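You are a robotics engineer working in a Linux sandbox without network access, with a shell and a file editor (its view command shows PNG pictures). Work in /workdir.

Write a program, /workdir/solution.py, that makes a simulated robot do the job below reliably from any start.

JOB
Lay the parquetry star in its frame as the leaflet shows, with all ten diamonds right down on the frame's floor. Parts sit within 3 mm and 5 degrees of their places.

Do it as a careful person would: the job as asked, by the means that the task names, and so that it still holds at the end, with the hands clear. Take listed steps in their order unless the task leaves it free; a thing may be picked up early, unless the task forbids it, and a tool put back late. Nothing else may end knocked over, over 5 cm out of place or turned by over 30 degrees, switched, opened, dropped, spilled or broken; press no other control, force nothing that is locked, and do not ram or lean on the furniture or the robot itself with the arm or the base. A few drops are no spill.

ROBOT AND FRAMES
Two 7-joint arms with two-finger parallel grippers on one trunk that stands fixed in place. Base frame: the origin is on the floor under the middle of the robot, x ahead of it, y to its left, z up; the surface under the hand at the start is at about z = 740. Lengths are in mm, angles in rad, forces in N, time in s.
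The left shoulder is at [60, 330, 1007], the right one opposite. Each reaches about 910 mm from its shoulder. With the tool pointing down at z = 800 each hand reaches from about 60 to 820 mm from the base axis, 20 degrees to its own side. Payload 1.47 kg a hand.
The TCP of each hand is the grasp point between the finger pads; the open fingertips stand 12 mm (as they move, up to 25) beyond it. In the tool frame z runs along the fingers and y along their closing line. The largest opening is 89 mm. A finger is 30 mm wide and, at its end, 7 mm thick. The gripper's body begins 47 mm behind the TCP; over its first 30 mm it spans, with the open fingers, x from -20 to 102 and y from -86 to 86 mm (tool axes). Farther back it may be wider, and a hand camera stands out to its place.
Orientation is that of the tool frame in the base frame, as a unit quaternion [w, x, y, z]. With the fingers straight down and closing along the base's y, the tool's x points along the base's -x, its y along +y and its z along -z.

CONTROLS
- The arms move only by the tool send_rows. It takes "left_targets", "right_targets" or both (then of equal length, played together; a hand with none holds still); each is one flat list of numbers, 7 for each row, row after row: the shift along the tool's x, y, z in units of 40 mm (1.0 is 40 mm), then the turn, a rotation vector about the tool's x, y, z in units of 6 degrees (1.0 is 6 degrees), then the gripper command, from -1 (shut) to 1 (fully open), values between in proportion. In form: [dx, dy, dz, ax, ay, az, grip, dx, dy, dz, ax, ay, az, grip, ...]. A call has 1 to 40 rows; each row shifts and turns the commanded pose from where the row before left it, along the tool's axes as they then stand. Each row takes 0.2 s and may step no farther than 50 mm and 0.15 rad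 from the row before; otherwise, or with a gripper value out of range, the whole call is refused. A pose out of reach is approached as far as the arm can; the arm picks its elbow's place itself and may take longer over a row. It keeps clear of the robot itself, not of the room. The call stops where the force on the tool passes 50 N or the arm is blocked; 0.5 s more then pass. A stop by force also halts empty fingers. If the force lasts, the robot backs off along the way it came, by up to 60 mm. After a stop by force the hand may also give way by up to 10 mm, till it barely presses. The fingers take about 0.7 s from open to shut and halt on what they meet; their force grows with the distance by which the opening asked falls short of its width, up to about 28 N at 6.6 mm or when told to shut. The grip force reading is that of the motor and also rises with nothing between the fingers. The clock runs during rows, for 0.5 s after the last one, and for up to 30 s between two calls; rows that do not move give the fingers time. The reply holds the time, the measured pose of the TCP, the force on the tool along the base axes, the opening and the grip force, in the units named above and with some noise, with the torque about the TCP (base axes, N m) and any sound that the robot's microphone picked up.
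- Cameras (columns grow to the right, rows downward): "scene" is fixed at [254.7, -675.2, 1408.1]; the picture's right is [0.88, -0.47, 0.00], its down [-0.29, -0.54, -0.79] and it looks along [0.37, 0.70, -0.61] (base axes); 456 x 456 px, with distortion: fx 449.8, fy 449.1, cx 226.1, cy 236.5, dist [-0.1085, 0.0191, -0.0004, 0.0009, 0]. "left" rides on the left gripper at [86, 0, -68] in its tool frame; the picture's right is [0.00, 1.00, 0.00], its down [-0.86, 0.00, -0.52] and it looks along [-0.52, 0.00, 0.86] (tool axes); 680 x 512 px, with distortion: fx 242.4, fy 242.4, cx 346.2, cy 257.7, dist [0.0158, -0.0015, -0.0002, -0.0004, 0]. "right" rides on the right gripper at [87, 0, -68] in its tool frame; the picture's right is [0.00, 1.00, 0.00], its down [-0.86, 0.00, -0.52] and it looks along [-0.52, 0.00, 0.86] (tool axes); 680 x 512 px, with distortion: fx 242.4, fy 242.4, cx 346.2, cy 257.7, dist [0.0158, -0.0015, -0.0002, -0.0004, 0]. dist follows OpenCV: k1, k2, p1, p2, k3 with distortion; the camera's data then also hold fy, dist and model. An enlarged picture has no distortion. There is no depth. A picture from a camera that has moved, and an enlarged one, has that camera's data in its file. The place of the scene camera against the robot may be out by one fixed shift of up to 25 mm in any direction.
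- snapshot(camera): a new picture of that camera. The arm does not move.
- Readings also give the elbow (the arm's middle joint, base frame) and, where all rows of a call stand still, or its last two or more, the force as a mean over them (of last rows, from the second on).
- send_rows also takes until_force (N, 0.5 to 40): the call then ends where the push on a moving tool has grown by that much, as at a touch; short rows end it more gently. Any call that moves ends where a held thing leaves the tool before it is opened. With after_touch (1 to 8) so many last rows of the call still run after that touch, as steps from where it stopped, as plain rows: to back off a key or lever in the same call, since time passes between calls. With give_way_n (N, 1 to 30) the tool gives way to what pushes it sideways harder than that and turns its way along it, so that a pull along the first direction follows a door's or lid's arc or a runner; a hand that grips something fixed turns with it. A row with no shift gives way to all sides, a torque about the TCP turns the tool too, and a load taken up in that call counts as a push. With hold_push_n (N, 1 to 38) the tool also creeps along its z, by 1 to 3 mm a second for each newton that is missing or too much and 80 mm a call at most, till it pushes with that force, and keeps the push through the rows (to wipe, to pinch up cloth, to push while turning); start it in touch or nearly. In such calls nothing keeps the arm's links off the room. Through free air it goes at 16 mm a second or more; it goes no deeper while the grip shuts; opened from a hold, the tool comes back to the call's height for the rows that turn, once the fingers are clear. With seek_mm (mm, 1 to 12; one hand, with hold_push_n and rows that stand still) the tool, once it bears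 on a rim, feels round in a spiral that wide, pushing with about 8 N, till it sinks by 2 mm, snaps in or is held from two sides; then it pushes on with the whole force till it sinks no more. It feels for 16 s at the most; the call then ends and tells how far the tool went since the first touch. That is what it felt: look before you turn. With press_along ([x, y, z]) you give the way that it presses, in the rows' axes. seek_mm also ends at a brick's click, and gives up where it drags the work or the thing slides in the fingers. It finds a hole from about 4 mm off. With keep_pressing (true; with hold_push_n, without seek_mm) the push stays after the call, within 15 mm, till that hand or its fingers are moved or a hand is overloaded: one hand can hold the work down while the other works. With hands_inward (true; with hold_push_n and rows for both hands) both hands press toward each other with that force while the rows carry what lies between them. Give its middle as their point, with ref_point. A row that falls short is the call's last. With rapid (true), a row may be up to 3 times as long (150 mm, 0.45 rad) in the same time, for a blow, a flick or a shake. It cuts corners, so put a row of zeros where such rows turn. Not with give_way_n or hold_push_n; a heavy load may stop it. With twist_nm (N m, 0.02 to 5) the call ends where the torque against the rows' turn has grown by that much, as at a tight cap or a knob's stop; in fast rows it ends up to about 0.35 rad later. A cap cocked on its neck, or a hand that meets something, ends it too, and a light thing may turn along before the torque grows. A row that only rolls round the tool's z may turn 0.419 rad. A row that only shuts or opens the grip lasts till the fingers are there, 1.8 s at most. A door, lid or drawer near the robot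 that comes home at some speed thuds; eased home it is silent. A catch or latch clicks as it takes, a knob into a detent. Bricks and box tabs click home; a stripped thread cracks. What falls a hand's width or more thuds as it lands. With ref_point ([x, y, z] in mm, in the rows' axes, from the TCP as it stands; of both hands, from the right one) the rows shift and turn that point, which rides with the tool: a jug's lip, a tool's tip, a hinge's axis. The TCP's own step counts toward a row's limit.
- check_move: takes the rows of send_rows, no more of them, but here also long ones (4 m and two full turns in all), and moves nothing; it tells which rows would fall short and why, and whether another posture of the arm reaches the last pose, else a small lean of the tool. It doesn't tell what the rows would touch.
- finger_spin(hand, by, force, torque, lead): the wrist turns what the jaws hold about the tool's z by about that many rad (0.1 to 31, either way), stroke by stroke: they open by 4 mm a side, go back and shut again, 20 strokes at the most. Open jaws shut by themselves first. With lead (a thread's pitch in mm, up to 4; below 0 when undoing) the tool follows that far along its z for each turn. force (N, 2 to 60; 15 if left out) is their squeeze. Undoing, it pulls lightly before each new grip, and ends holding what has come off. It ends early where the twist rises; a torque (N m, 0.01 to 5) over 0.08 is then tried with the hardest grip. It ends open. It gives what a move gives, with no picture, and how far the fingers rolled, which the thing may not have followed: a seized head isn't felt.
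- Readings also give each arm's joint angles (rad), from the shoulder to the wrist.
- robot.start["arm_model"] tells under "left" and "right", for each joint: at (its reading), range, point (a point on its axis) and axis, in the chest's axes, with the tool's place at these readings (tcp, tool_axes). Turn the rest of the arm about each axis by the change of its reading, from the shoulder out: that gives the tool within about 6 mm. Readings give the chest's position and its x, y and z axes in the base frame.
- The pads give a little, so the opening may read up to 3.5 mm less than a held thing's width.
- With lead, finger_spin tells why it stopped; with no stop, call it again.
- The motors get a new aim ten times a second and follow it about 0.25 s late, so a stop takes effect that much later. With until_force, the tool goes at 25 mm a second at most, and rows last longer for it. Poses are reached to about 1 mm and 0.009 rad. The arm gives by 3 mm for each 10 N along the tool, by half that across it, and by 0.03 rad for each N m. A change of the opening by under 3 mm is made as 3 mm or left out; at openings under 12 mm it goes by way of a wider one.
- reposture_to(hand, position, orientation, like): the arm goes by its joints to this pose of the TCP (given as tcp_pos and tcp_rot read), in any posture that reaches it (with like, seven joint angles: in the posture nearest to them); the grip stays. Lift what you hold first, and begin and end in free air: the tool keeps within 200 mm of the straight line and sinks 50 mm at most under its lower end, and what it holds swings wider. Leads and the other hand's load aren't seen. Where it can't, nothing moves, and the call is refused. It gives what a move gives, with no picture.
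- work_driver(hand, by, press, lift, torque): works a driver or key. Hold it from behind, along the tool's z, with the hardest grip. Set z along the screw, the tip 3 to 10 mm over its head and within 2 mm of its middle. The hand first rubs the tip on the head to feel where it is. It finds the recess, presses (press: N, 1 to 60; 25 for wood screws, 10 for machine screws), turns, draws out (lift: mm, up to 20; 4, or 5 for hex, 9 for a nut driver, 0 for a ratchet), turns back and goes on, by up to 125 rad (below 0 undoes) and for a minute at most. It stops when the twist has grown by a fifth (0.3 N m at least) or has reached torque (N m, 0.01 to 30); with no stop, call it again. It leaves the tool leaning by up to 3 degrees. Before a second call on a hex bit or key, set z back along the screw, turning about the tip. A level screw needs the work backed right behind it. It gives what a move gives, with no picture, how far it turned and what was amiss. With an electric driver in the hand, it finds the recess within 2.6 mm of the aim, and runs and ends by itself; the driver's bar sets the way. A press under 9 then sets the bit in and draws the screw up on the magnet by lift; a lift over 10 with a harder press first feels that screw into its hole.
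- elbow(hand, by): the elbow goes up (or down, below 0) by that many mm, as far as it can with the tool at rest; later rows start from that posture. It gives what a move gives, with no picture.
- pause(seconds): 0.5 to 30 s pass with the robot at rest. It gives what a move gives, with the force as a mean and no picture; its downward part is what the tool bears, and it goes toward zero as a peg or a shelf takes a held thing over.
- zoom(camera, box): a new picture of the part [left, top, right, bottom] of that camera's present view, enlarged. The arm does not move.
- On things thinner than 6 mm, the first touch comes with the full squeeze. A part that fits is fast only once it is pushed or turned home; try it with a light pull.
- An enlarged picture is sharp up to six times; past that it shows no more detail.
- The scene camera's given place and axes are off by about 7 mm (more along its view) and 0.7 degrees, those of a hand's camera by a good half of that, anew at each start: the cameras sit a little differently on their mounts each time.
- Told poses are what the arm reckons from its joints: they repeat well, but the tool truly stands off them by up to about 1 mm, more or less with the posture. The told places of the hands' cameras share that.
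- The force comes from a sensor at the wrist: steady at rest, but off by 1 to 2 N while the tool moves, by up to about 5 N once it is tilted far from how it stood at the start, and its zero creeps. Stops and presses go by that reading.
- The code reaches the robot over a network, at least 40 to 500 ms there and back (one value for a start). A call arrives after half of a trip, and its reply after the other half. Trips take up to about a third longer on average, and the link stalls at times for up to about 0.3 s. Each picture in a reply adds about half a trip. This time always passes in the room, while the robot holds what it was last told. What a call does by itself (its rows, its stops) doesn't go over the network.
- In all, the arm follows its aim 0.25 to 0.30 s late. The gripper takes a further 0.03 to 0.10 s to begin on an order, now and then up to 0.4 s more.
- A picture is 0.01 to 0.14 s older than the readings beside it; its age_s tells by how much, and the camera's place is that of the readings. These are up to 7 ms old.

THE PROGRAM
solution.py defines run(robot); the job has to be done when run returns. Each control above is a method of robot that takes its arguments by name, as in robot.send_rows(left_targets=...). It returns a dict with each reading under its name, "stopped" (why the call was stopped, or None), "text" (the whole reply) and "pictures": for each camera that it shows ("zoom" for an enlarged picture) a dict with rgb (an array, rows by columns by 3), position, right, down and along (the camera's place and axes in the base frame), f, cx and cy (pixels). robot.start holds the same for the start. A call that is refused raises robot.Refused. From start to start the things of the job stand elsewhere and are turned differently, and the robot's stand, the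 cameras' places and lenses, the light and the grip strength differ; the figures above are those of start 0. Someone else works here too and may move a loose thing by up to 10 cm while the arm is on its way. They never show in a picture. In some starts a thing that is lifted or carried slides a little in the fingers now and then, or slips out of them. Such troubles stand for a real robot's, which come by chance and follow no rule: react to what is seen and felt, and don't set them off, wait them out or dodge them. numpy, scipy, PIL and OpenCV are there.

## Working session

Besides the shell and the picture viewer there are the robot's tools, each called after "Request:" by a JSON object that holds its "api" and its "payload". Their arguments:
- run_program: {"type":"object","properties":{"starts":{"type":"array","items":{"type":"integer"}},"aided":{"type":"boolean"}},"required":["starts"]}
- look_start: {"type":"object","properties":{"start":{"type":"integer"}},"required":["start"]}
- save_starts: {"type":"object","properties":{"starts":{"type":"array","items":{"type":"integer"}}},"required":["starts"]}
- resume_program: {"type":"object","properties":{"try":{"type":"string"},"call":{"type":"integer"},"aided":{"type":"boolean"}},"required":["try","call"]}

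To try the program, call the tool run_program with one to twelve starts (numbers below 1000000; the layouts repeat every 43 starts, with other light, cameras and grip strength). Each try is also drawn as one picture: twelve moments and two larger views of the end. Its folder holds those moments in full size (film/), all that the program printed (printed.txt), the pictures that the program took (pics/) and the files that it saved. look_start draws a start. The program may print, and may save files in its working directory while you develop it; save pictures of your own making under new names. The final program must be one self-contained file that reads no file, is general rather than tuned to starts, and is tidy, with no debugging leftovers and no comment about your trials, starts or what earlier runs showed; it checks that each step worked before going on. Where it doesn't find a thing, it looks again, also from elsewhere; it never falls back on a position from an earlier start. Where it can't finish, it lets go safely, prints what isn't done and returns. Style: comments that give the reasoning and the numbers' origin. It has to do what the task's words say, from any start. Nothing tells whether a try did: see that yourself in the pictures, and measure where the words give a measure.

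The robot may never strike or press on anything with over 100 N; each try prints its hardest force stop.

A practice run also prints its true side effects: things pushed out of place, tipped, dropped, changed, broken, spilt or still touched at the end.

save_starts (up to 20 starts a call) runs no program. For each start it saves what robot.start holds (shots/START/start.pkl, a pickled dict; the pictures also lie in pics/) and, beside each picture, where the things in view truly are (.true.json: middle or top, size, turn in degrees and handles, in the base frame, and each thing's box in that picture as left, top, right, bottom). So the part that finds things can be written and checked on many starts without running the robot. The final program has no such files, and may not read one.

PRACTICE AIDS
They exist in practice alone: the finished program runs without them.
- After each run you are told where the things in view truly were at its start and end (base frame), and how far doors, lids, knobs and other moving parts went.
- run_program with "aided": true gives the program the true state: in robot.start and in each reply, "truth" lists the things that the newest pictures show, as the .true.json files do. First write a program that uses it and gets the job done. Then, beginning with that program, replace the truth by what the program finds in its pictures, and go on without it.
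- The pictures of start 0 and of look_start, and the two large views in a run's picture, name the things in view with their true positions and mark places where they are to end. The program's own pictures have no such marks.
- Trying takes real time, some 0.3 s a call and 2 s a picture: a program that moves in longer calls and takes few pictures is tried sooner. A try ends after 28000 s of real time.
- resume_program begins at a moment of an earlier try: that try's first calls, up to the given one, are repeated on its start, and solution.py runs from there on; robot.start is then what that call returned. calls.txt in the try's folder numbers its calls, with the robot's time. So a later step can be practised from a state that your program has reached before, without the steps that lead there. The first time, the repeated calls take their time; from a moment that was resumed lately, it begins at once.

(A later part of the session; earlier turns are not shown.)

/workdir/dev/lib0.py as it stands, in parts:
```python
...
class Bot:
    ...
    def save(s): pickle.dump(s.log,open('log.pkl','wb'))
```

```bash
cd /workdir; cat $(ls -d runs/*| tail -1)/printed.txt | cut -c1-170
```

```text
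right t 1.6 at [ 379.9 -329.7  948.9] err [-0.1  0.3 -1.1] [ 0.21 -0.15 -0.04] F [-0.3, 0.0, 0.2] gap 88.7 None
left t 4.4 at [ 6.047e+02 -2.000e-01  9.003e+02] err [-0.3 -0.2  0.3] [0. 0. 0.] F [0.0, -0.2, -0.1] gap 88.7 None
left t 7.0 at [597.6  15.5 850.1] err [-0.26  0.18  0.1 ] [-0.05  0.1   0.05] F [-0.2, 0.1, 0.2] gap 88.7 None
left t 9.5 at [581.1  19.7 850.1] err [-0.43  0.    0.1 ] [-0.07 -0.09 -0.02] F [0.0, 0.0, -0.1] gap 88.7 None
left t 11.7 at [569.2  13.5 899.9] err [-0.48  0.64 -0.1 ] [ 0.07 -0.15  0.12] F [0.1, 0.2, -0.4] gap 88.7 None
left t 15.0 at [582.2  -3.7 880.4] err [-0.3   0.63  0.4 ] [ 0.23  0.12 -0.02] F [0.0, 0.1, -0.3] gap 88.7 None
left t 17.6 at [631.3  17.1 880.3] err [-0.68 -0.    0.3 ] [ 0.02 -0.11 -0.12] F [-0.1, 0.2, -0.3] gap 88.7 None
left t 20.7 at [380.5 331.2 950.6] err [0.5 1.2 0.6] [ 0.    0.   -0.19] F [0.4, 0.0, -0.4] gap 88.7 None
right t 23.9 at [6.050e+02 2.000e-01 9.002e+02] err [0.  0.2 0.2] [0.11 0.11 0.  ] F [-0.4, 0.0, 0.3] gap 88.7 None
right t 26.4 at [598.  -15.1 850.3] err [0.14 0.22 0.3 ] [0.05 0.1  0.05] F [-0.1, 0.0, 0.1] gap 88.7 None
right t 29.0 at [581.7 -19.9 850.5] err [ 0.17 -0.2   0.5 ] [ 0.07 -0.09  0.1 ] F [-0.1, -0.3, 0.4] gap 88.7 None
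right t 31.1 at [569.3 -12.9 900.3] err [-0.38 -0.04  0.3 ] [0.18 0.19 0.24] F [-0.3, -0.2, 0.2] gap 88.7 None
right t 34.5 at [582.5   4.1 880.2] err [ 0.   -0.23  0.2 ] [ 0.28  0.1  -0.07] F [-0.6, 0.4, 0.2] gap 88.7 None
right t 37.0 at [631.8 -16.8 880.5] err [-0.18  0.3   0.5 ] [-0.11  0.02  0.1 ] F [-0.2, -0.7, 0.4] gap 88.7 None
right t 40.0 at [ 380.5 -330.3  949.8] err [ 0.5 -0.3 -0.2] [0.   0.   0.19] F [0.0, -0.2, 0.7] gap 88.7 None
left t 42.0 at [492.8 294.9 830. ] err [0.8 0.9 0. ] [ 0.11  0.03 -0.18] F [-0.2, -0.1, -0.1] gap 68.8 None
left t 44.0 at [492.  295.2 775.5] err [0.  1.2 0.2] [ 0.11  0.03 -0.18] F [-0.2, 0.2, -0.5] gap 68.8 None
grip -1 t 46.0 47.1 27.6 [492.2, 295.3, 775.9] [-0.2, 0.2, -0.2] []
left t 47.4 at [492.  294.8 811.9] err [ 0.   0.8 -0.1] [ 0.11  0.03 -0.18] F [-0.2, 0.5, -1.1] gap 47.1 None
left t 51.2 at [617.6 -22.7 811.7] err [-0.12  1.08 -0.3 ] [ 0.23 -0.34 -0.11] F [-0.2, 0.4, -0.6] gap 47.1 None
left t 55.9 at [617.2 -23.4 787.2] err [-0.52  0.38 12.2 ] [ 0.34  0.11 -0.11] F [0.0, 0.0, 0.3] gap 47.1 stopped in row 19 (left hand): the force on the tool changed by 
grip 0.23873873873873874 t 57.3 55.2 0.1 [617.2, -23.3, 787.2] [0.0, -0.1, -0.1] []
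left t 58.7 at [617.7 -23.4 849.4] err [-0.02  0.38 -0.6 ] [-0.23  0.   -0.23] F [0.1, 0.2, -0.5] gap 55.2 None
left t 61.0 at [509.4 183.7 829.2] err [-0.6  0.7 -0.8] [-0.18 -0.18 -0.02] F [-0.3, 0.2, -0.2] gap 69.1 None
left t 63.0 at [510.  183.3 773.9] err [ 0.   0.3 -1.4] [-0.18 -0.18 -0.02] F [0.1, 0.2, -0.4] gap 69.1 None
grip -1 t 64.9 46.8 27.4 [510.0, 183.2, 773.9] [0.0, 0.1, -0.1] []
left t 66.2 at [509.6 183.1 810.6] err [-0.4  0.1 -1.4] [-0.18 -0.18 -0.02] F [0.1, 0.0, -0.6] gap 46.8 None
left t 68.8 at [617.1  24.  811.6] err [-0.62  0.22 -0.4 ] [-0.14 -0.39 -0.14] F [-0.1, 0.2, -0.6] gap 46.8 None
left t 73.7 at [617.9  24.1 785.1] err [ 0.18  0.32 10.1 ] [-0.05 -0.32  0.02] F [-0.1, 0.1, 0.1] gap 46.8 stopped in row 20 (left hand): the force on the tool changed by
grip 0.23873873873873874 t 75.0 54.9 0.0 [617.8, 24.1, 785.1] [-0.1, 0.3, -0.2] []
left t 76.4 at [617.5  23.7 849.8] err [-0.22 -0.08 -0.2 ] [-0.43  0.4  -0.14] F [-0.2, 0.5, -0.2] gap 54.9 None
left t 78.8 at [619.6 223.2 829.1] err [-0.4  0.2 -0.9] [-0.54  0.19  0.  ] F [-0.1, 0.2, -0.2] gap 68.8 None
left t 80.7 at [619.4 222.9 774.3] err [-0.6 -0.1 -1. ] [-0.43  0.22  0.  ] F [-0.2, 0.3, -0.2] gap 68.8 None
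grip -1 t 82.6 47.1 28.0 [619.4, 222.9, 774.5] [-0.2, 0.1, -0.5] []
left t 84.1 at [619.3 223.2 810.9] err [-0.7  0.2 -1.1] [-0.25  0.4   0.  ] F [-0.1, 0.2, -0.3] gap 47.1 None
left t 87.9 at [572.7  38.4 812.1] err [ 0.2  -0.07  0.1 ] [-0.37  0.36 -0.11] F [-0.6, 0.2, -0.6] gap 47.1 None
left t 92.8 at [572.5  38.1 786. ] err [-0.   -0.37 11.  ] [-0.37  0.36 -0.11] F [-0.3, 0.2, 0.2] gap 47.1 stopped in row 20 (left hand): the force on the tool changed by
grip 0.23873873873873874 t 94.2 54.9 0.0 [572.5, 38.1, 786.0] [0.0, -0.2, -0.2] []
left t 95.6 at [572.   38.5 849.7] err [-0.5   0.03 -0.3 ] [ 0.07 -0.14 -0.11] F [-0.2, 0.4, 0.0] gap 55.2 None
left t 99.8 at [379.4 329.7 949.2] err [-0.6 -0.3 -0.8] [ 0.15 -0.21  0.04] F [-0.4, 0.0, -0.4] gap 54.9 None
right t 102.0 at [ 469.5 -157.3  830. ] err [ 0.5 -0.3  0. ] [-0.09  0.13  0.19] F [-0.4, -0.2, 0.1] gap 50.8 None
right t 103.9 at [ 469.3 -157.8  777.3] err [ 0.3 -0.8  0.3] [-0.09  0.13  0.19] F [-0.2, -0.2, 0.2] gap 50.8 None
grip -1 t 105.3 28.8 27.7 [469.3, -157.9, 777.4] [-0.2, -0.2, 0.4] []
right t 106.6 at [ 470.1 -158.2  812.9] err [ 1.1 -1.2  0.9] [-0.09  0.13  0.08] F [0.1, -0.2, -0.2] gap 28.8 None
right t 109.8 at [ 6.502e+02 -7.000e-01  8.118e+02] err [-0.25 -0.7  -0.2 ] [ 0.07 -0.09  0.34] F [-0.5, -0.2, 0.1] gap 28.8 None
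right t 113.5 at [ 6.502e+02 -2.000e-01  7.958e+02] err [-0.25 -0.2  20.8 ] [0.09 0.07 0.34] F [-0.6, -0.1, 0.8] gap 28.8 stopped in row 14 (right hand): the force on the
grip -0.16666666666666663 t 114.8 36.9 0.1 [650.1, -0.2, 795.8] [-0.4, -0.1, 0.3] []
right t 115.8 at [651.2  -1.7 846.5] err [ 0.75 -1.7  -3.5 ] [ 0.09  0.07 -0.07] F [-0.2, -0.3, -0.4] gap 36.9 None
```

```bash
cd /workdir; cat > dev/mont.py <<'EOF'
import sys,pickle,numpy as np
from PIL import Image,ImageDraw
def mont(ims,fn='/workdir/m.png',cols=3,W=600,H=450,labels=None):
    rows=(len(ims)+cols-1)//cols
    M=Image.new('RGB',(W*cols,H*rows))
    for i,a in enumerate(ims):
        im=Image.fromarray(a); s=min(W/im.width,H/im.height)
        im=im.resize((int(im.width*s),int(im.height*s)),Image.LANCZOS)
        if labels: ImageDraw.Draw(im).text((3,3),str(labels[i]),fill=(255,0,255))
        M.paste(im,((i%cols)*W,(i//cols)*H))
    M.save(fn)
if __name__=='__main__':
    L=pickle.load(open(sys.argv[1],'rb')); idx=[int(a) for a in sys.argv[2:]]
    mont([L[i]['pic']['rgb'] for i in idx],labels=[f"{i} {L[i]['tag']}" for i in idx])
EOF
python3 dev/mont.py runs/009_start5/log.pkl 0 1 4 19 20 22 23 24 25; cp m.png m1.png;  python3 dev/mont.py runs/009_start5/log.pkl 33 34 35 36 37 38 39 32 31; python3 -c "
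import pickle
L=pickle.load(open('runs/009_start5/log.pkl','rb'))
for i,l in enumerate(L):
    if i in (0,1,22,23,37): print(i,l['tag'],l['pic']['rgb'].shape,{k:v for k,v in l['pic'].items() if k!='rgb'},l['pose'][0])
"
```

```text
0 cal (513, 680, 3) {'position': array([5.193e+02, 4.000e-01, 9.685e+02]), 'right': array([1.9e-03, 1.0e+00, 3.0e-04]), 'down': array([ 0.856 , -0.0018,  0.5169]), 'along': array([ 5.169e-01, -7.000e-04, -8.560e-01]), 'f': 457.3, 'cx': 340.1, 'cy': 423.9, 'age_s': 0.043} [ 6.047e+02 -2.000e-01  9.003e+02]
1 cal (513, 680, 3) {'position': array([543. , -50.5, 918.8]), 'right': array([-0.7647,  0.6444,  0.001 ]), 'down': array([0.5526, 0.6549, 0.5156]), 'along': array([ 0.3316,  0.3948, -0.8569]), 'f': 387.2, 'cx': 341.6, 'cy': 385.0, 'age_s': 0.035} [597.6  15.5 850.1]
22 hover (512, 680, 3) {'position': array([591.3, -57.4, 880. ]), 'right': array([-0.9503,  0.3113, -0.0066]), 'down': array([0.2632, 0.8144, 0.5172]), 'along': array([ 0.1664,  0.4898, -0.8558]), 'f': 242.4, 'cx': 346.2, 'cy': 257.7, 'fy': 242.4, 'dist': array([ 0.0158, -0.0015, -0.0002, -0.0004,  0.    ]), 'model': 'radial', 'age_s': 0.032} [617.1  24.  811.6]
23 hover (513, 680, 3) {'position': array([591.3, -57.4, 880. ]), 'right': array([-0.9504,  0.3112, -0.0065]), 'down': array([0.2631, 0.8144, 0.5172]), 'along': array([ 0.1663,  0.4898, -0.8558]), 'f': 577.8, 'cx': 342.5, 'cy': 241.5, 'age_s': 0.029} [617.1  24.  811.6]
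37 hover (513, 680, 3) {'position': array([676. ,  82.6, 879.4]), 'right': array([ 9.523e-01, -3.052e-01, -5.000e-04]), 'down': array([-0.2612, -0.8161,  0.5156]), 'along': array([-0.1578, -0.4908, -0.8569]), 'f': 577.7, 'cx': 342.5, 'cy': 243.9, 'age_s': 0.049} [ 6.502e+02 -7.000e-01  8.118e+02]
```

View /workdir/m1.png

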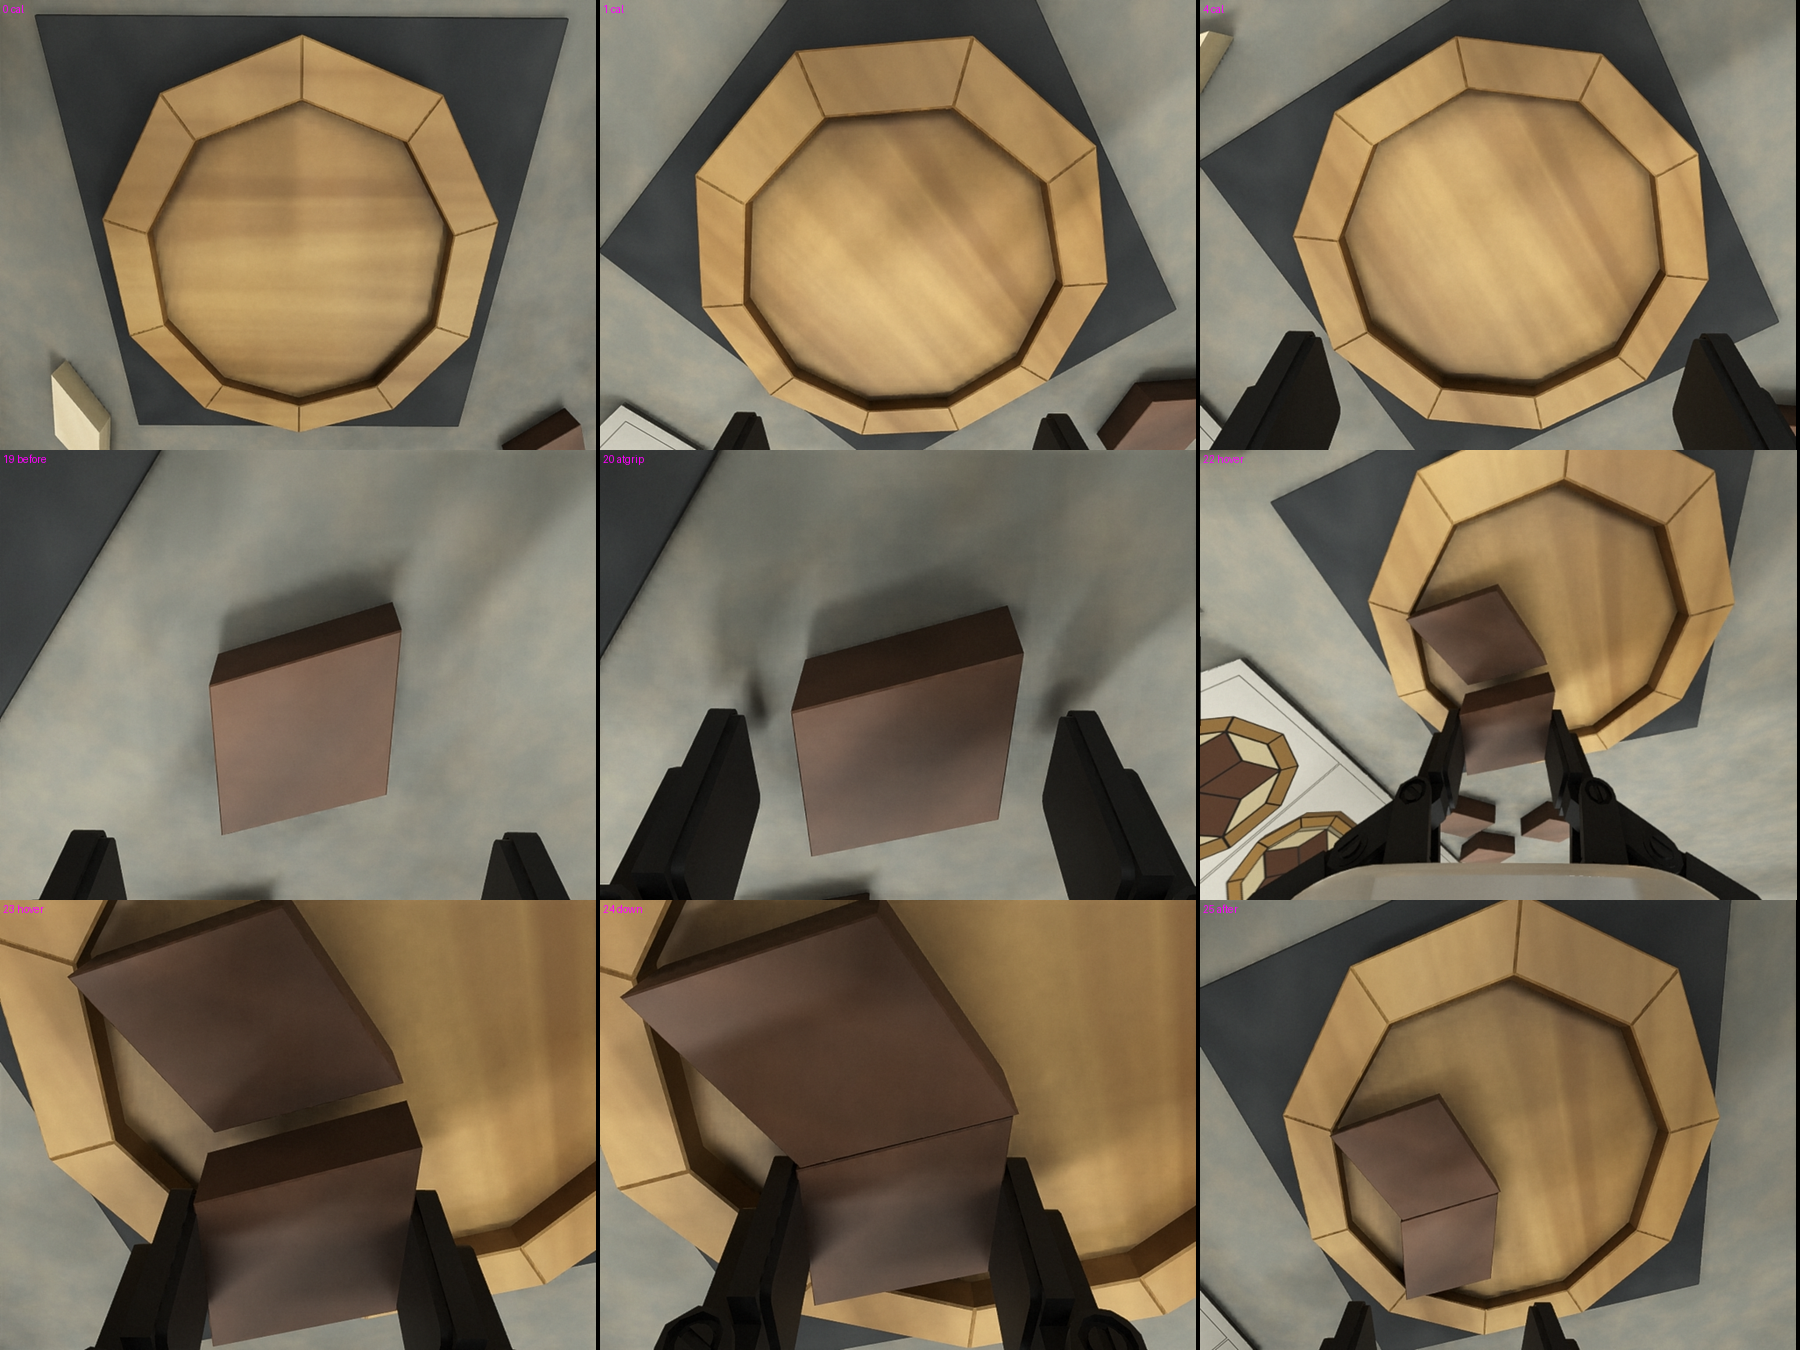

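View /workdir/m.png

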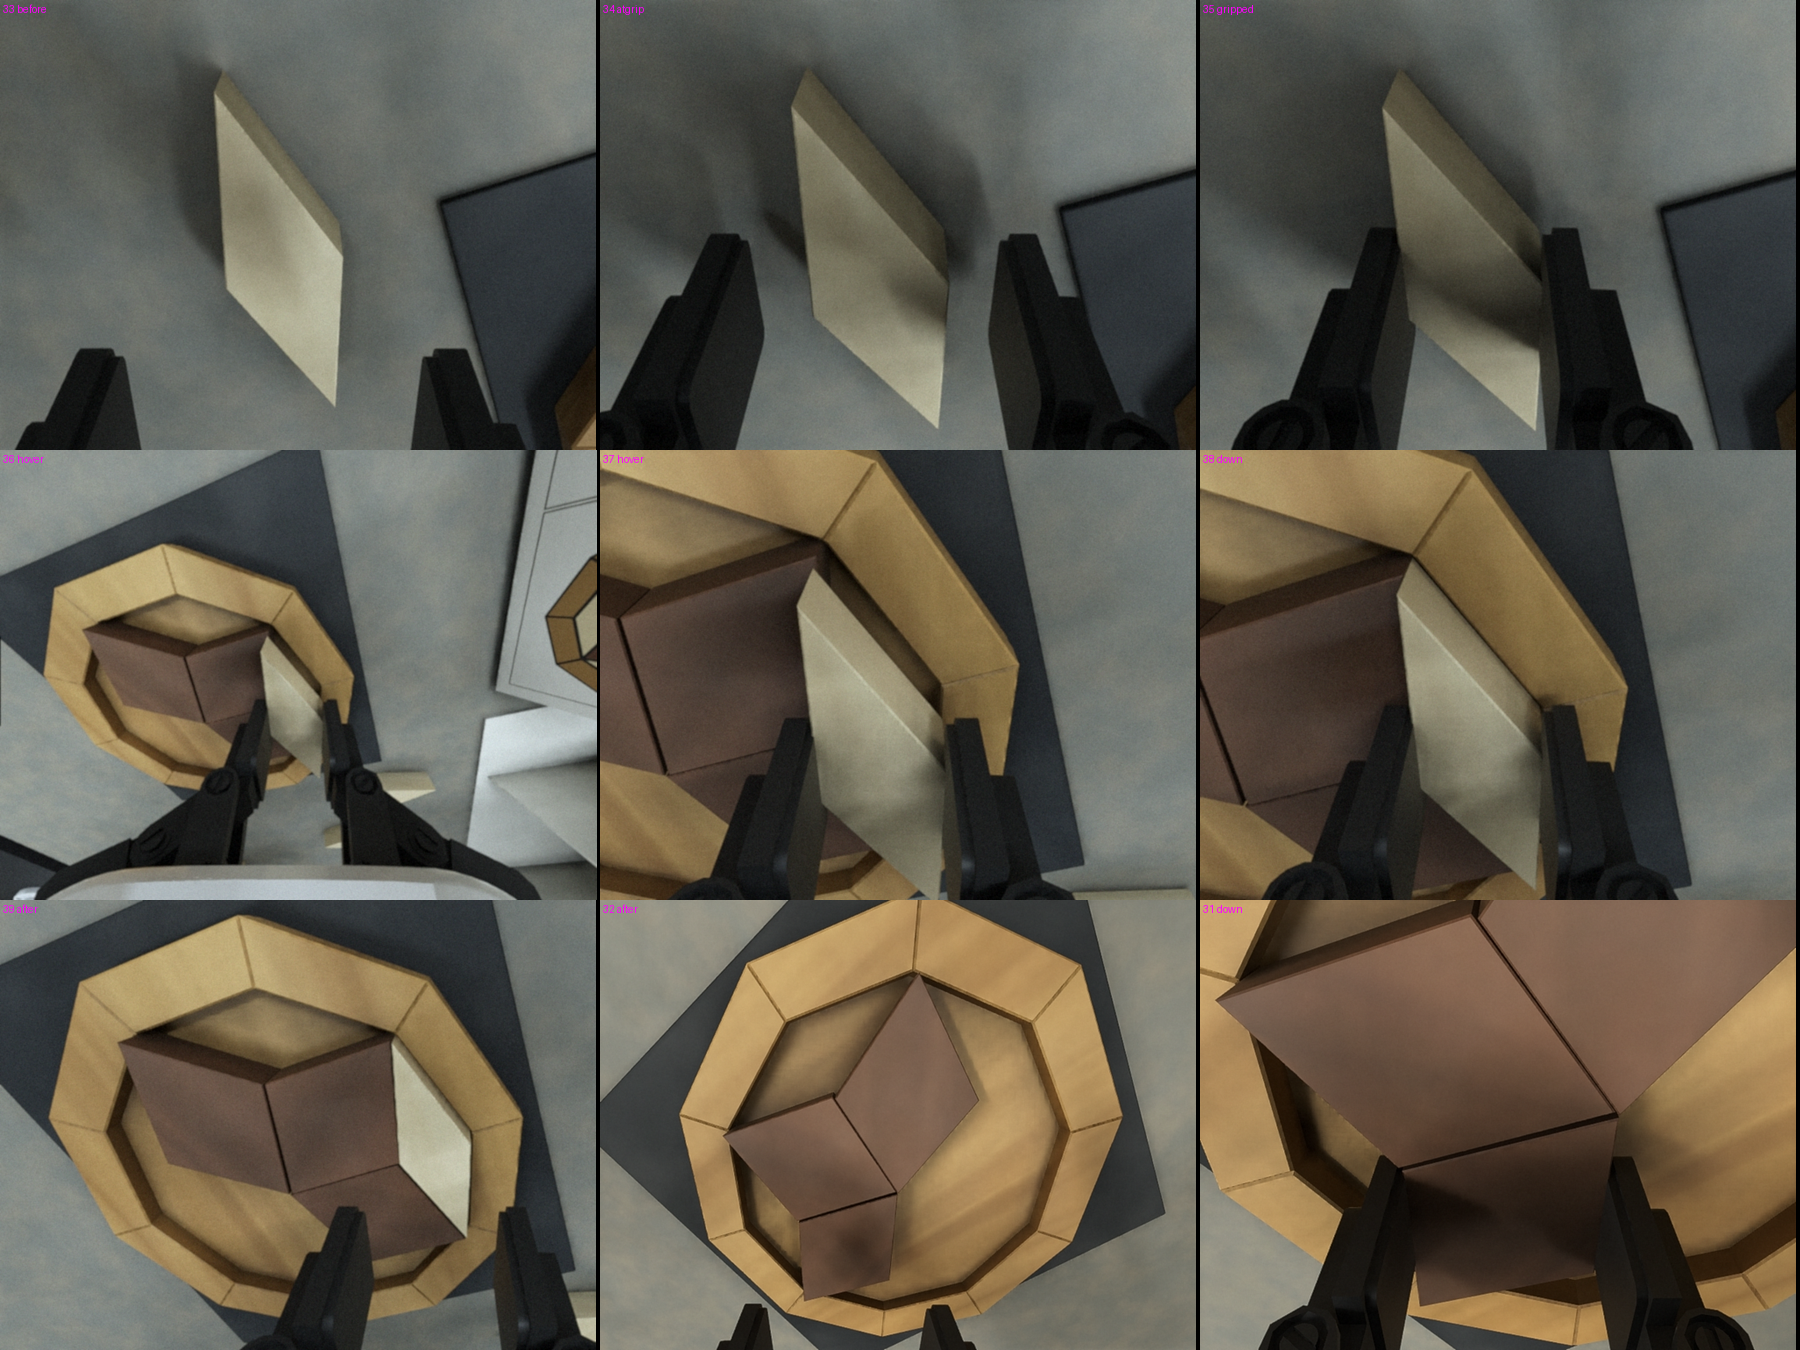

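```bash
cd /workdir; cat > dev/v0.py <<'EOF'
import numpy as np, cv2
from scipy.spatial.transform import Rotation as Rot
from scipy.ndimage import gaussian_filter1d
def rot(v): return cv2.Rodrigues(np.asarray(v,float))[0]
def rotvec(R): return Rot.from_matrix(R).as_rotvec()
def pose(p,R=None):
    T=np.eye(4); T[:3,3]=p
    if R is not None: T[:3,:3]=R
    return T
def flat(x,y,z,deg): return pose([x,y,z],rot([0,0,np.radians(deg)]))
def apply(T,P): return np.asarray(P,float)@T[:3,:3].T+T[:3,3]
def nudge(T,d): return T@pose(d[:3],rot(np.radians(d[3:6])))
inv=np.linalg.inv
class Prism:
    def __init__(s,outline,z0,z1):
        s.V=np.array(outline,float); s.z0,s.z1=z0,z1
        e=np.roll(s.V,-1,0)-s.V; n=np.c_[e[:,1],-e[:,0]]; n/=np.linalg.norm(n,axis=1)[:,None]
        s.N=np.r_[np.c_[n,np.zeros(len(n))],[[0,0,1],[0,0,-1]]]
        s.d=np.r_[(n*s.V).sum(1),z1,-z0]
        s.corners=np.r_[np.c_[s.V,np.full(len(n),z1)],np.c_[s.V,np.full(len(n),z0)]]
    def edges(s,eye):
        front=s.N@eye>s.d; n=len(s.V); out=[]
        C=s.corners
        for i in range(n):
            j=(i+1)%n
            if front[i] or front[n]: out.append((C[i],C[j],'crease' if front[i] and front[n] else 'top'))
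            if front[i] or front[n+1]: out.append((C[n+j],C[n+i],'foot'))
            if front[i]!=front[j]: out.append((C[j],C[n+j],'vert') if front[j] else (C[n+j],C[j],'vert'))
        return out
    def hides(s,eye,P,grow=0.):
        a=s.d+grow-s.N@eye; b=(P-eye)@s.N.T
        with np.errstate(divide='ignore',invalid='ignore'): t=a/b
        lo=np.where(b<0,t,0).max(1); hi=np.where(b>0,t,1).min(1)
        return np.maximum(lo,0)<np.minimum(hi,1)
def box(x0,x1,y0,y1,z0,z1): return Prism([[x0,y0],[x1,y0],[x1,y1],[x0,y1]],z0,z1)
def rhombus(half,inset=0.3,side=50.):
    h=np.radians(half); a=side*np.cos(h)-inset/np.sin(h); b=a*np.tan(h)
    return Prism([[a,0],[0,b],[-a,0],[0,-b]],-10,10)
def decagon(ap,z0,z1):
    a=np.radians(36*np.arange(10)); return Prism(np.c_[np.cos(a),np.sin(a)]*ap/np.cos(np.pi/10),z0,z1)
class View:
    def __init__(s,pic):
        s.rgb=pic['rgb']; s.img=np.sqrt(pic['rgb'].astype(np.float32)+4)
        s.told=pose(pic['position'],Rot.from_matrix(np.c_[pic['right'],pic['down'],pic['along']]).as_matrix())
        s.T=s.told; s.f=np.array([pic['f'],pic.get('fy',pic['f'])]); s.c=np.array([pic['cx'],pic['cy']]); s.dist=pic.get('dist',np.zeros(5))
        s.blocks=[]
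    def project(s,P,T=None):
        T=s.T if T is None else T
        q=(np.asarray(P,float)-T[:3,3])@T[:3,:3]; z=np.maximum(q[...,2],1e-3); x=q[...,0]/z; y=q[...,1]/z
        k1,k2,p1,p2,_=s.dist; r=np.minimum(x*x+y*y,4); g=1+k1*r+k2*r*r
        return np.stack([x*g+2*p1*x*y+p2*(r+2*x*x),y*g+2*p2*x*y+p1*(r+2*y*y)],-1)*s.f+s.c
    def clear(s,P,others=(),margin=4):
        u=s.project(P); H,W=s.rgb.shape[:2]
        ok=(u[:,0]>margin)&(u[:,0]<W-1-margin)&(u[:,1]>margin)&(u[:,1]<H-1-margin)
        for shape,T,grow in list(s.blocks)+list(others):
            I=inv(T); ok&=~shape.hides(apply(I,s.T[:3,3]),apply(I,P),grow)
        return ok
    def find(s,P,D,reach):
        u=s.project(P); t=s.project(P+D*0.5)-u; t/=np.linalg.norm(t,axis=1)[:,None]+1e-9
        n=np.c_[-t[:,1],t[:,0]]
        px=s.f[0]/np.maximum((P-s.T[:3,3])@s.T[:3,2],1)
        w=np.maximum(reach*px,1.6); m=int(np.ceil(w.max()*2))+8
        k=np.arange(-m,m+1)*0.5
        prof=0
        for a in (-2,-1,0,1,2):
            g=(u+a*t)[:,None]+k[None,:,None]*n[:,None]
            prof=prof+cv2.remap(s.img,g[...,0].astype(np.float32),g[...,1].astype(np.float32),cv2.INTER_LINEAR,borderMode=cv2.BORDER_REPLICATE)/5
        gr=gaussian_filter1d(prof,1.6,axis=1,order=1)*2
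        lum=gr.mean(2,keepdims=True)
        mag=np.sqrt(lum[...,0]**2+3*((gr-lum)**2).sum(2))
        peak=np.zeros_like(mag,bool); peak[:,1:-1]=(mag[:,1:-1]>=mag[:,:-2])&(mag[:,1:-1]>mag[:,2:])
        sc=mag*peak*np.exp(-0.5*(k/w[:,None]*1.3)**2)*(np.abs(k)<=w[:,None])
        i=np.clip(sc.argmax(1),1,len(k)-2); r=np.arange(len(i))
        a,b,c=mag[r,i-1],mag[r,i],mag[r,i+1]
        off=k[i]+0.25*np.clip((a-c)/np.minimum(a-2*b+c,-1e-9),-1,1)
        return u+off[:,None]*n,n,np.where(sc[r,i]>0,b,0),px
def samples(edges,step=2.0,trim=1.5):
    P=[];D=[];K=[]
    for e,(a,b,kind) in enumerate(edges):
        L=np.linalg.norm(b-a); d=(b-a)/L; n=max(2,int((L-2*trim)/step))
        P.append(a+np.linspace(trim,L-trim,n)[:,None]*d); D.append(np.tile(d,(n,1))); K+=[(e,kind)]*n
    return np.concatenate(P),np.concatenate(D),K
def gripper_blocks(T,gap):
    tip=np.interp(gap,[0,29,48,62,89],[24.6,25,23.3,20.7,12.4]); g=gap/2
    out=[(box(-25,30,-60,60,-200,-47),T,1.)]
    for sg in (1,-1):
        for x,y0,y1,z0,z1 in [(15,g+1,g+8,tip-40,tip),(15,g+1,g+13,tip-55,tip-15),(17,g+3,g+32,tip-62,tip-36),(17,g+5,90,-70,tip-55)]:
            a,b=sorted((sg*y0,sg*y1)); out.append((box(-x,x,a,b,z0,z1),T,1.))
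    return out
EOF
cat > dev/t1.py <<'EOF'
import pickle,sys
sys.path.insert(0,'/workdir/dev')
from v0 import *
from mont import mont
from scipy.optimize import least_squares
L=pickle.load(open('/workdir/runs/009_start5/log.pkl','rb'))
for h in ('left','right'):
    V=[]
    for l in L:
        if l['h']==h and l['tag']=='cal':
            v=View(l['pic']); v.blocks=gripper_blocks(pose(*l['pose']),l['gap']); V.append(v)
    n=len(V)
    # mount 6, frame x y z yaw, aps: top, crease, foot, inner-sil, inner-crease, floor z, per view 6
    x=np.r_[np.zeros(6),585,0,761,0, 98,98,98,78,78,78,np.zeros(6*n)]
    x0=x.copy(); sig=np.r_[[4]*3,[.4]*3,30,30,.3,10,[3]*6,np.tile([.3]*3+[.04]*3,n)]
    def cams(x): return [nudge(nudge(v.told,x[:6]),x[16+6*i:22+6*i]) for i,v in enumerate(V)]
    KI={'top':0,'crease':1,'foot':2,'isil':3,'icrease':4,'ifoot':5}
    for reach in (8,5,3,1.5,.8,.6,.6):
        obs=[]
        F=flat(*x[6:10])
        for v,T in zip(V,cams(x)):
            v.T=T; eye=apply(inv(F),T[:3,3])
            E=[e for e in decagon(1,-18,0).edges(eye*[1/98,1/98,1]) if e[2]!='vert']
            inn=decagon(1,-10,0); fr=inn.N[:10]@(eye/78)<1
            for i in range(10):
                E.append((inn.corners[i],inn.corners[(i+1)%10],'icrease' if fr[i] else 'isil'))
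                if fr[i] and reach<2 and 78-inn.N[i]@eye>60: E.append((inn.corners[10+i],inn.corners[10+(i+1)%10],'ifoot'))
            E=[(a*[80,80,1],b*[80,80,1],k) for a,b,k in E]
            P,D,K=samples(E,2,3); P=P/[80,80,1]; kk=np.array([KI[k[1]] for k in K])
            sc=lambda x,kk:np.c_[x[10+kk],x[10+kk],np.ones(len(kk))]
            W=apply(F,P*sc(x,kk)); ok=v.clear(W); P,D,kk,W=P[ok],D[ok],kk[ok],W[ok]
            u,nn,st,px=v.find(W,D@F[:3,:3].T,reach); ok=st>0.08
            obs.append((P[ok],kk[ok],u[ok],nn[ok],px[ok],st[ok]))
        def res(x,split=False):
            F=flat(*x[6:10]); r=[]
            for v,T,(P,kk,u,nn,px,st) in zip(V,cams(x),obs):
                r.append(((v.project(apply(F,P*sc(x,kk)),T)-u)*nn).sum(1)/px)
            if split: return r
            r=np.concatenate(r); s=reach/4
            return np.r_[np.sign(r)*np.sqrt(np.log1p((r/s)**2))*s/0.4,(x-x0)/sig]
        x=least_squares(res,x,x_scale=sig,max_nfev=6).x
    np.set_printoptions(precision=2,suppress=True,linewidth=150)
    print(h,'mount',x[:6],'frame',x[6:10],'aps',x[10:16]); print(x[16:].reshape(-1,6))
    r=np.concatenate(res(x,True)); kk=np.concatenate([o[1] for o in obs]); st=np.concatenate([o[5] for o in obs])
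    for k,i in KI.items(): print(k,(kk==i).sum(),np.std(r[kk==i]).round(3),np.median(np.abs(r[kk==i])).round(3),np.median(st[kk==i]).round(2))
    pickle.dump(x,open(f'/workdir/dev/cal_{h}.pkl','wb'))
    if h=='left':
        ims=[]
        for v,o in list(zip(V,obs))[1::4]:
            im=cv2.resize(v.rgb,None,fx=2,fy=2,interpolation=cv2.INTER_CUBIC)
            for u,k in zip(o[2],o[1]): cv2.circle(im,(int(u[0]*2+1),int(u[1]*2+1)),1,[(255,0,0),(0,255,0),(0,0,255),(255,0,255),(0,255,255),(255,255,255)][k],-1)
            for sh,T,g in v.blocks: cv2.polylines(im,[cv2.convexHull((v.project(apply(T,sh.corners))*2).astype(np.int32))],True,(255,255,0))
            ims.append(im)
        mont(ims,cols=2,W=950,H=716)
EOF
time python3 dev/t1.py
```

```text
left mount [-0.79 -2.64 -2.11 -0.02  0.06 -0.23] frame [585.96   0.47 760.96  -0.21] aps [97.76 98.   98.   78.   77.04 77.42]
[[-0.02  0.08 -0.07 -0.    0.    0.  ]
 [ 0.03  0.03  0.05 -0.01  0.   -0.  ]
 [ 0.02 -0.01 -0.06  0.   -0.01 -0.  ]
 [-0.07  0.04 -0.    0.01 -0.   -0.  ]
 [ 0.07 -0.09 -0.05  0.01  0.01 -0.  ]
 [-0.04 -0.07  0.12 -0.01 -0.    0.  ]]
top 1236 0.054 0.029 2.16
crease 0 nan nan nan
foot 0 nan nan nan
isil 0 nan nan nan
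icrease 1240 0.18 0.042 1.51
ifoot 774 0.158 0.084 0.89
right mount [ 4.59  2.52  3.68 -0.17 -0.21  0.09] frame [584.96   0.69 760.93  -0.21] aps [97.97 98.   98.   78.   77.05 77.6 ]
[[-0.01 -0.02  0.04  0.   -0.   -0.  ]
 [-0.05 -0.07 -0.07  0.   -0.01 -0.01]
 [ 0.01 -0.08 -0.1  -0.   -0.    0.  ]
 [ 0.09  0.15  0.01 -0.01  0.    0.  ]
 [-0.05 -0.07 -0.01  0.02  0.   -0.  ]
 [ 0.03  0.11  0.14 -0.01  0.01  0.  ]]
top 1227 0.1 0.064 1.65
crease 0 nan nan nan
foot 0 nan nan nan
isil 0 nan nan nan
icrease 1213 0.182 0.097 1.08
ifoot 733 0.222 0.09 0.61
numpy/_core/_methods.py:222: RuntimeWarning: Degrees of freedom <= 0 for slice
  ret = _var(a, axis=axis, dtype=dtype, out=out, ddof=ddof,
numpy/_core/_methods.py:180: RuntimeWarning: invalid value encountered in divide
  arrmean = um.true_divide(arrmean, div, out=arrmean,
numpy/_core/_methods.py:214: RuntimeWarning: invalid value encountered in scalar divide
  ret = ret.dtype.type(ret / rcount)
numpy/_core/fromnumeric.py:3860: RuntimeWarning: Mean of empty slice.
  return _methods._mean(a, axis=axis, dtype=dtype,
numpy/_core/_methods.py:144: RuntimeWarning: invalid value encountered in scalar divide
  ret = ret.dtype.type(ret / rcount)
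numpy/_core/_methods.py:144: RuntimeWarning: invalid value encountered in divide
  ret = ret.dtype.type(ret / rcount)

real	0m5.690s
user	0m9.201s
sys	0m0.284s
```

View /workdir/m.png

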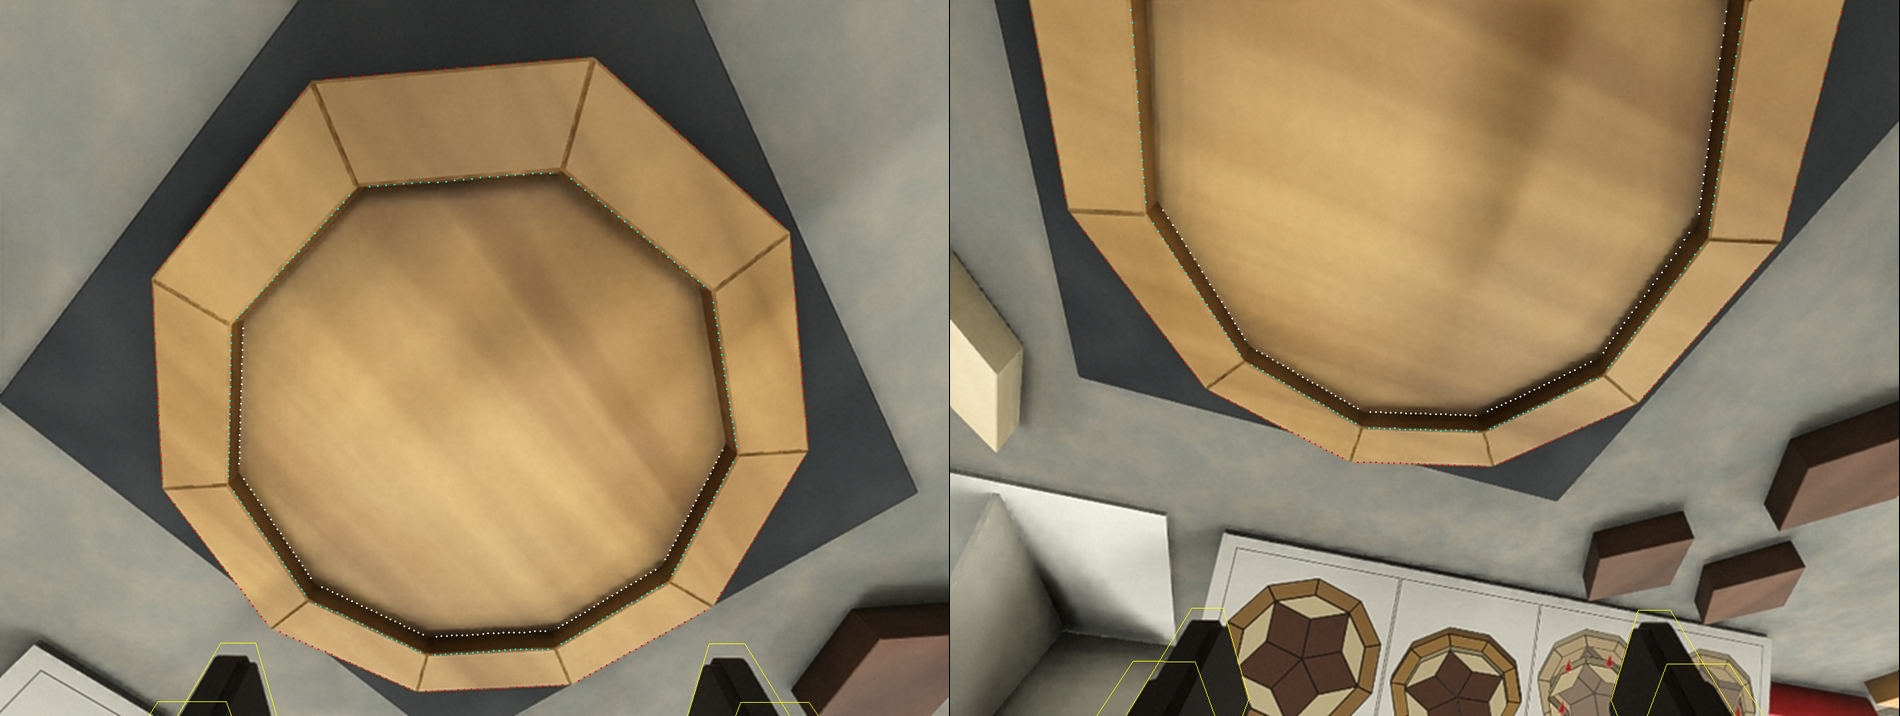

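```bash
cd /workdir; cat > dev/truth.py <<'EOF'
import json,numpy as np
def truth(s):
    T={}
    for c in ['scene','left','right']:
        for t in json.load(open(f'/workdir/shots/{s}/pics/000_{c}.true.json'))['things']:
            T[(t['name'],tuple(t['centre']))]=t
    T=list(T.values()); F=None
    for t in T:
        if 'frame' in t['name']: F=np.array(t['centre'][:2])
    if F is None:
        for t in T:
            if t['name']=='drawer front': F=np.array(t['centre'][:2])+[50,415]
            if t['name']=='top rail': F=np.array(t['centre'][:2])-[15,540]
    return T,F
EOF
python3 - <<'EOF'
import sys; sys.path.insert(0,'/workdir/dev')
from truth import *
O={}
rows=[]
for s in range(46):
    T,F=truth(s)
    if F is None: print('noF',s); continue
    for t in T:
        if 'diamond' not in t['name']:
            O.setdefault((t['name'],tuple(np.array(t['centre'])-[*F,0]),tuple(t['size']),abs(t['yaw'])),[]).append(s)
        elif s<43:
            c=np.array(t['centre'][:2]); sh=np.array([60,330 if 'broad' in t['name'] else -330])
            rows.append((s,t['name'][0],*(c-F),t['yaw']+90,np.linalg.norm(c-sh)))
for k,v in sorted(O.items()): print(k[0],[int(a) for a in k[1]],k[2:],len(v))
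S=[r for r in rows if r[1]=='s']; B=[r for r in rows if r[1]=='b']
print([ (r[0],int(r[2]),int(r[3]),int(r[4])) for r in sorted(S,key=lambda r:r[3])[:22]])
print([ (r[0],int(r[2]),int(r[3]),int(r[4])) for r in sorted(B,key=lambda r:-r[3])[:6]])
print([ (r[0],r[1],int(r[5]),int(r[4])) for r in sorted(rows,key=lambda r:-r[5])[:30]])
print(min(r[2] for r in rows),max(r[2] for r in rows))
from collections import Counter
print(Counter(tuple(int(a) for a in truth(s)[1]) for s in range(43) if truth(s)[1] is not None))
EOF
python3 - <<'EOF'
import pickle,sys
sys.path.insert(0,'/workdir/dev')
from mont import mont
ims=[pickle.load(open(f'/workdir/shots/{s}/start.pkl','rb'))['pictures'][c]['rgb'] for s,c in [(32,'right'),(8,'right'),(33,'right'),(36,'right'),(33,'left'),(10,'left')]]
mont(ims,W=640,H=482)
EOF
```

```text
brass finial [-97, 540, 895] ((26.0, 26.0, 40.0), 180.0) 40
brass finial [127, 540, 895] ((26.0, 26.0, 40.0), 180.0) 3
divider [10, -415, 800] ((8.0, 44.0, 104.0), 0.0) 30
divider [60, -415, 800] ((8.0, 44.0, 104.0), 0.0) 19
drawer back [110, -415, 808] ((12.0, 56.0, 119.0), 0.0) 5
drawer front [-50, -415, 808] ((31.0, 56.0, 119.0), 0.0) 39
lower drawer side [-15, -630, 755] ((190.0, 56.0, 12.0), 90.0) 7
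parquetry leaflet [301, 141, 873] ((420.0, 193.0, 265.0), 90.0) 1
slotted block [35, -415, 755] ((200.0, 75.0, 30.0), 0.0) 15
spindle [-51, 540, 816] ((16.0, 16.0, 106.0), 180.0) 26
spindle [-7, 540, 816] ((16.0, 16.0, 106.0), 180.0) 16
spindle [37, 540, 816] ((16.0, 16.0, 106.0), 180.0) 5
ten-sided frame [0, 0, 752] ((196.0, 206.0, 18.0), 90.0) 37
top rail [15, 540, 868] ((270.0, 30.0, 14.0), 180.0) 25
[(42, 37, -340, 3), (8, 97, -334, 5), (15, 34, -332, -2), (19, 74, -332, 8), (13, 126, -331, 4), (32, 21, -327, -3), (20, 98, -325, -9), (25, 16, -325, -23), (28, 112, -324, 8), (4, 8, -323, 10), (12, 129, -322, -6), (5, -148, -321, 47), (9, 96, -320, 11), (22, -21, -320, -43), (2, 97, -319, -12), (7, 114, -318, 144), (10, 16, -318, -15), (3, -17, -317, 14), (24, 133, -316, 152), (26, 113, -316, 1), (38, 90, -316, 23), (11, 19, -315, -20)]
[(10, 53, 351, 20), (0, 97, 337, 4), (8, 57, 336, -9), (29, 69, 336, 34), (22, 48, 332, -17), (3, 68, 331, 27)]
[(10, 's', 752, -9), (42, 'b', 738, -7), (0, 'b', 737, -9), (7, 'b', 737, -9), (11, 'b', 734, -13), (4, 'b', 734, -16), (6, 's', 732, 16), (16, 's', 730, 9), (20, 'b', 729, -6), (16, 's', 727, 5), (15, 'b', 726, -8), (4, 's', 725, -9), (3, 'b', 721, -7), (27, 's', 720, -6), (10, 's', 719, 8), (28, 's', 719, -20), (40, 's', 718, 9), (15, 's', 718, -3), (6, 's', 717, 7), (36, 'b', 717, -1), (42, 's', 714, -19), (10, 'b', 714, -6), (36, 's', 714, 25), (33, 'b', 713, -18), (19, 'b', 713, 2), (3, 's', 712, -14), (16, 'b', 711, 7), (15, 'b', 711, 13), (28, 'b', 710, 3), (6, 'b', 710, -2)]
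-200.0 144.0
Counter({(585, 0): 14, (635, 50): 6, (585, 50): 6, (635, -50): 5, (585, -50): 4, (635, 0): 3, (635, 100): 2, (585, -100): 2, (585, 100): 1})
```

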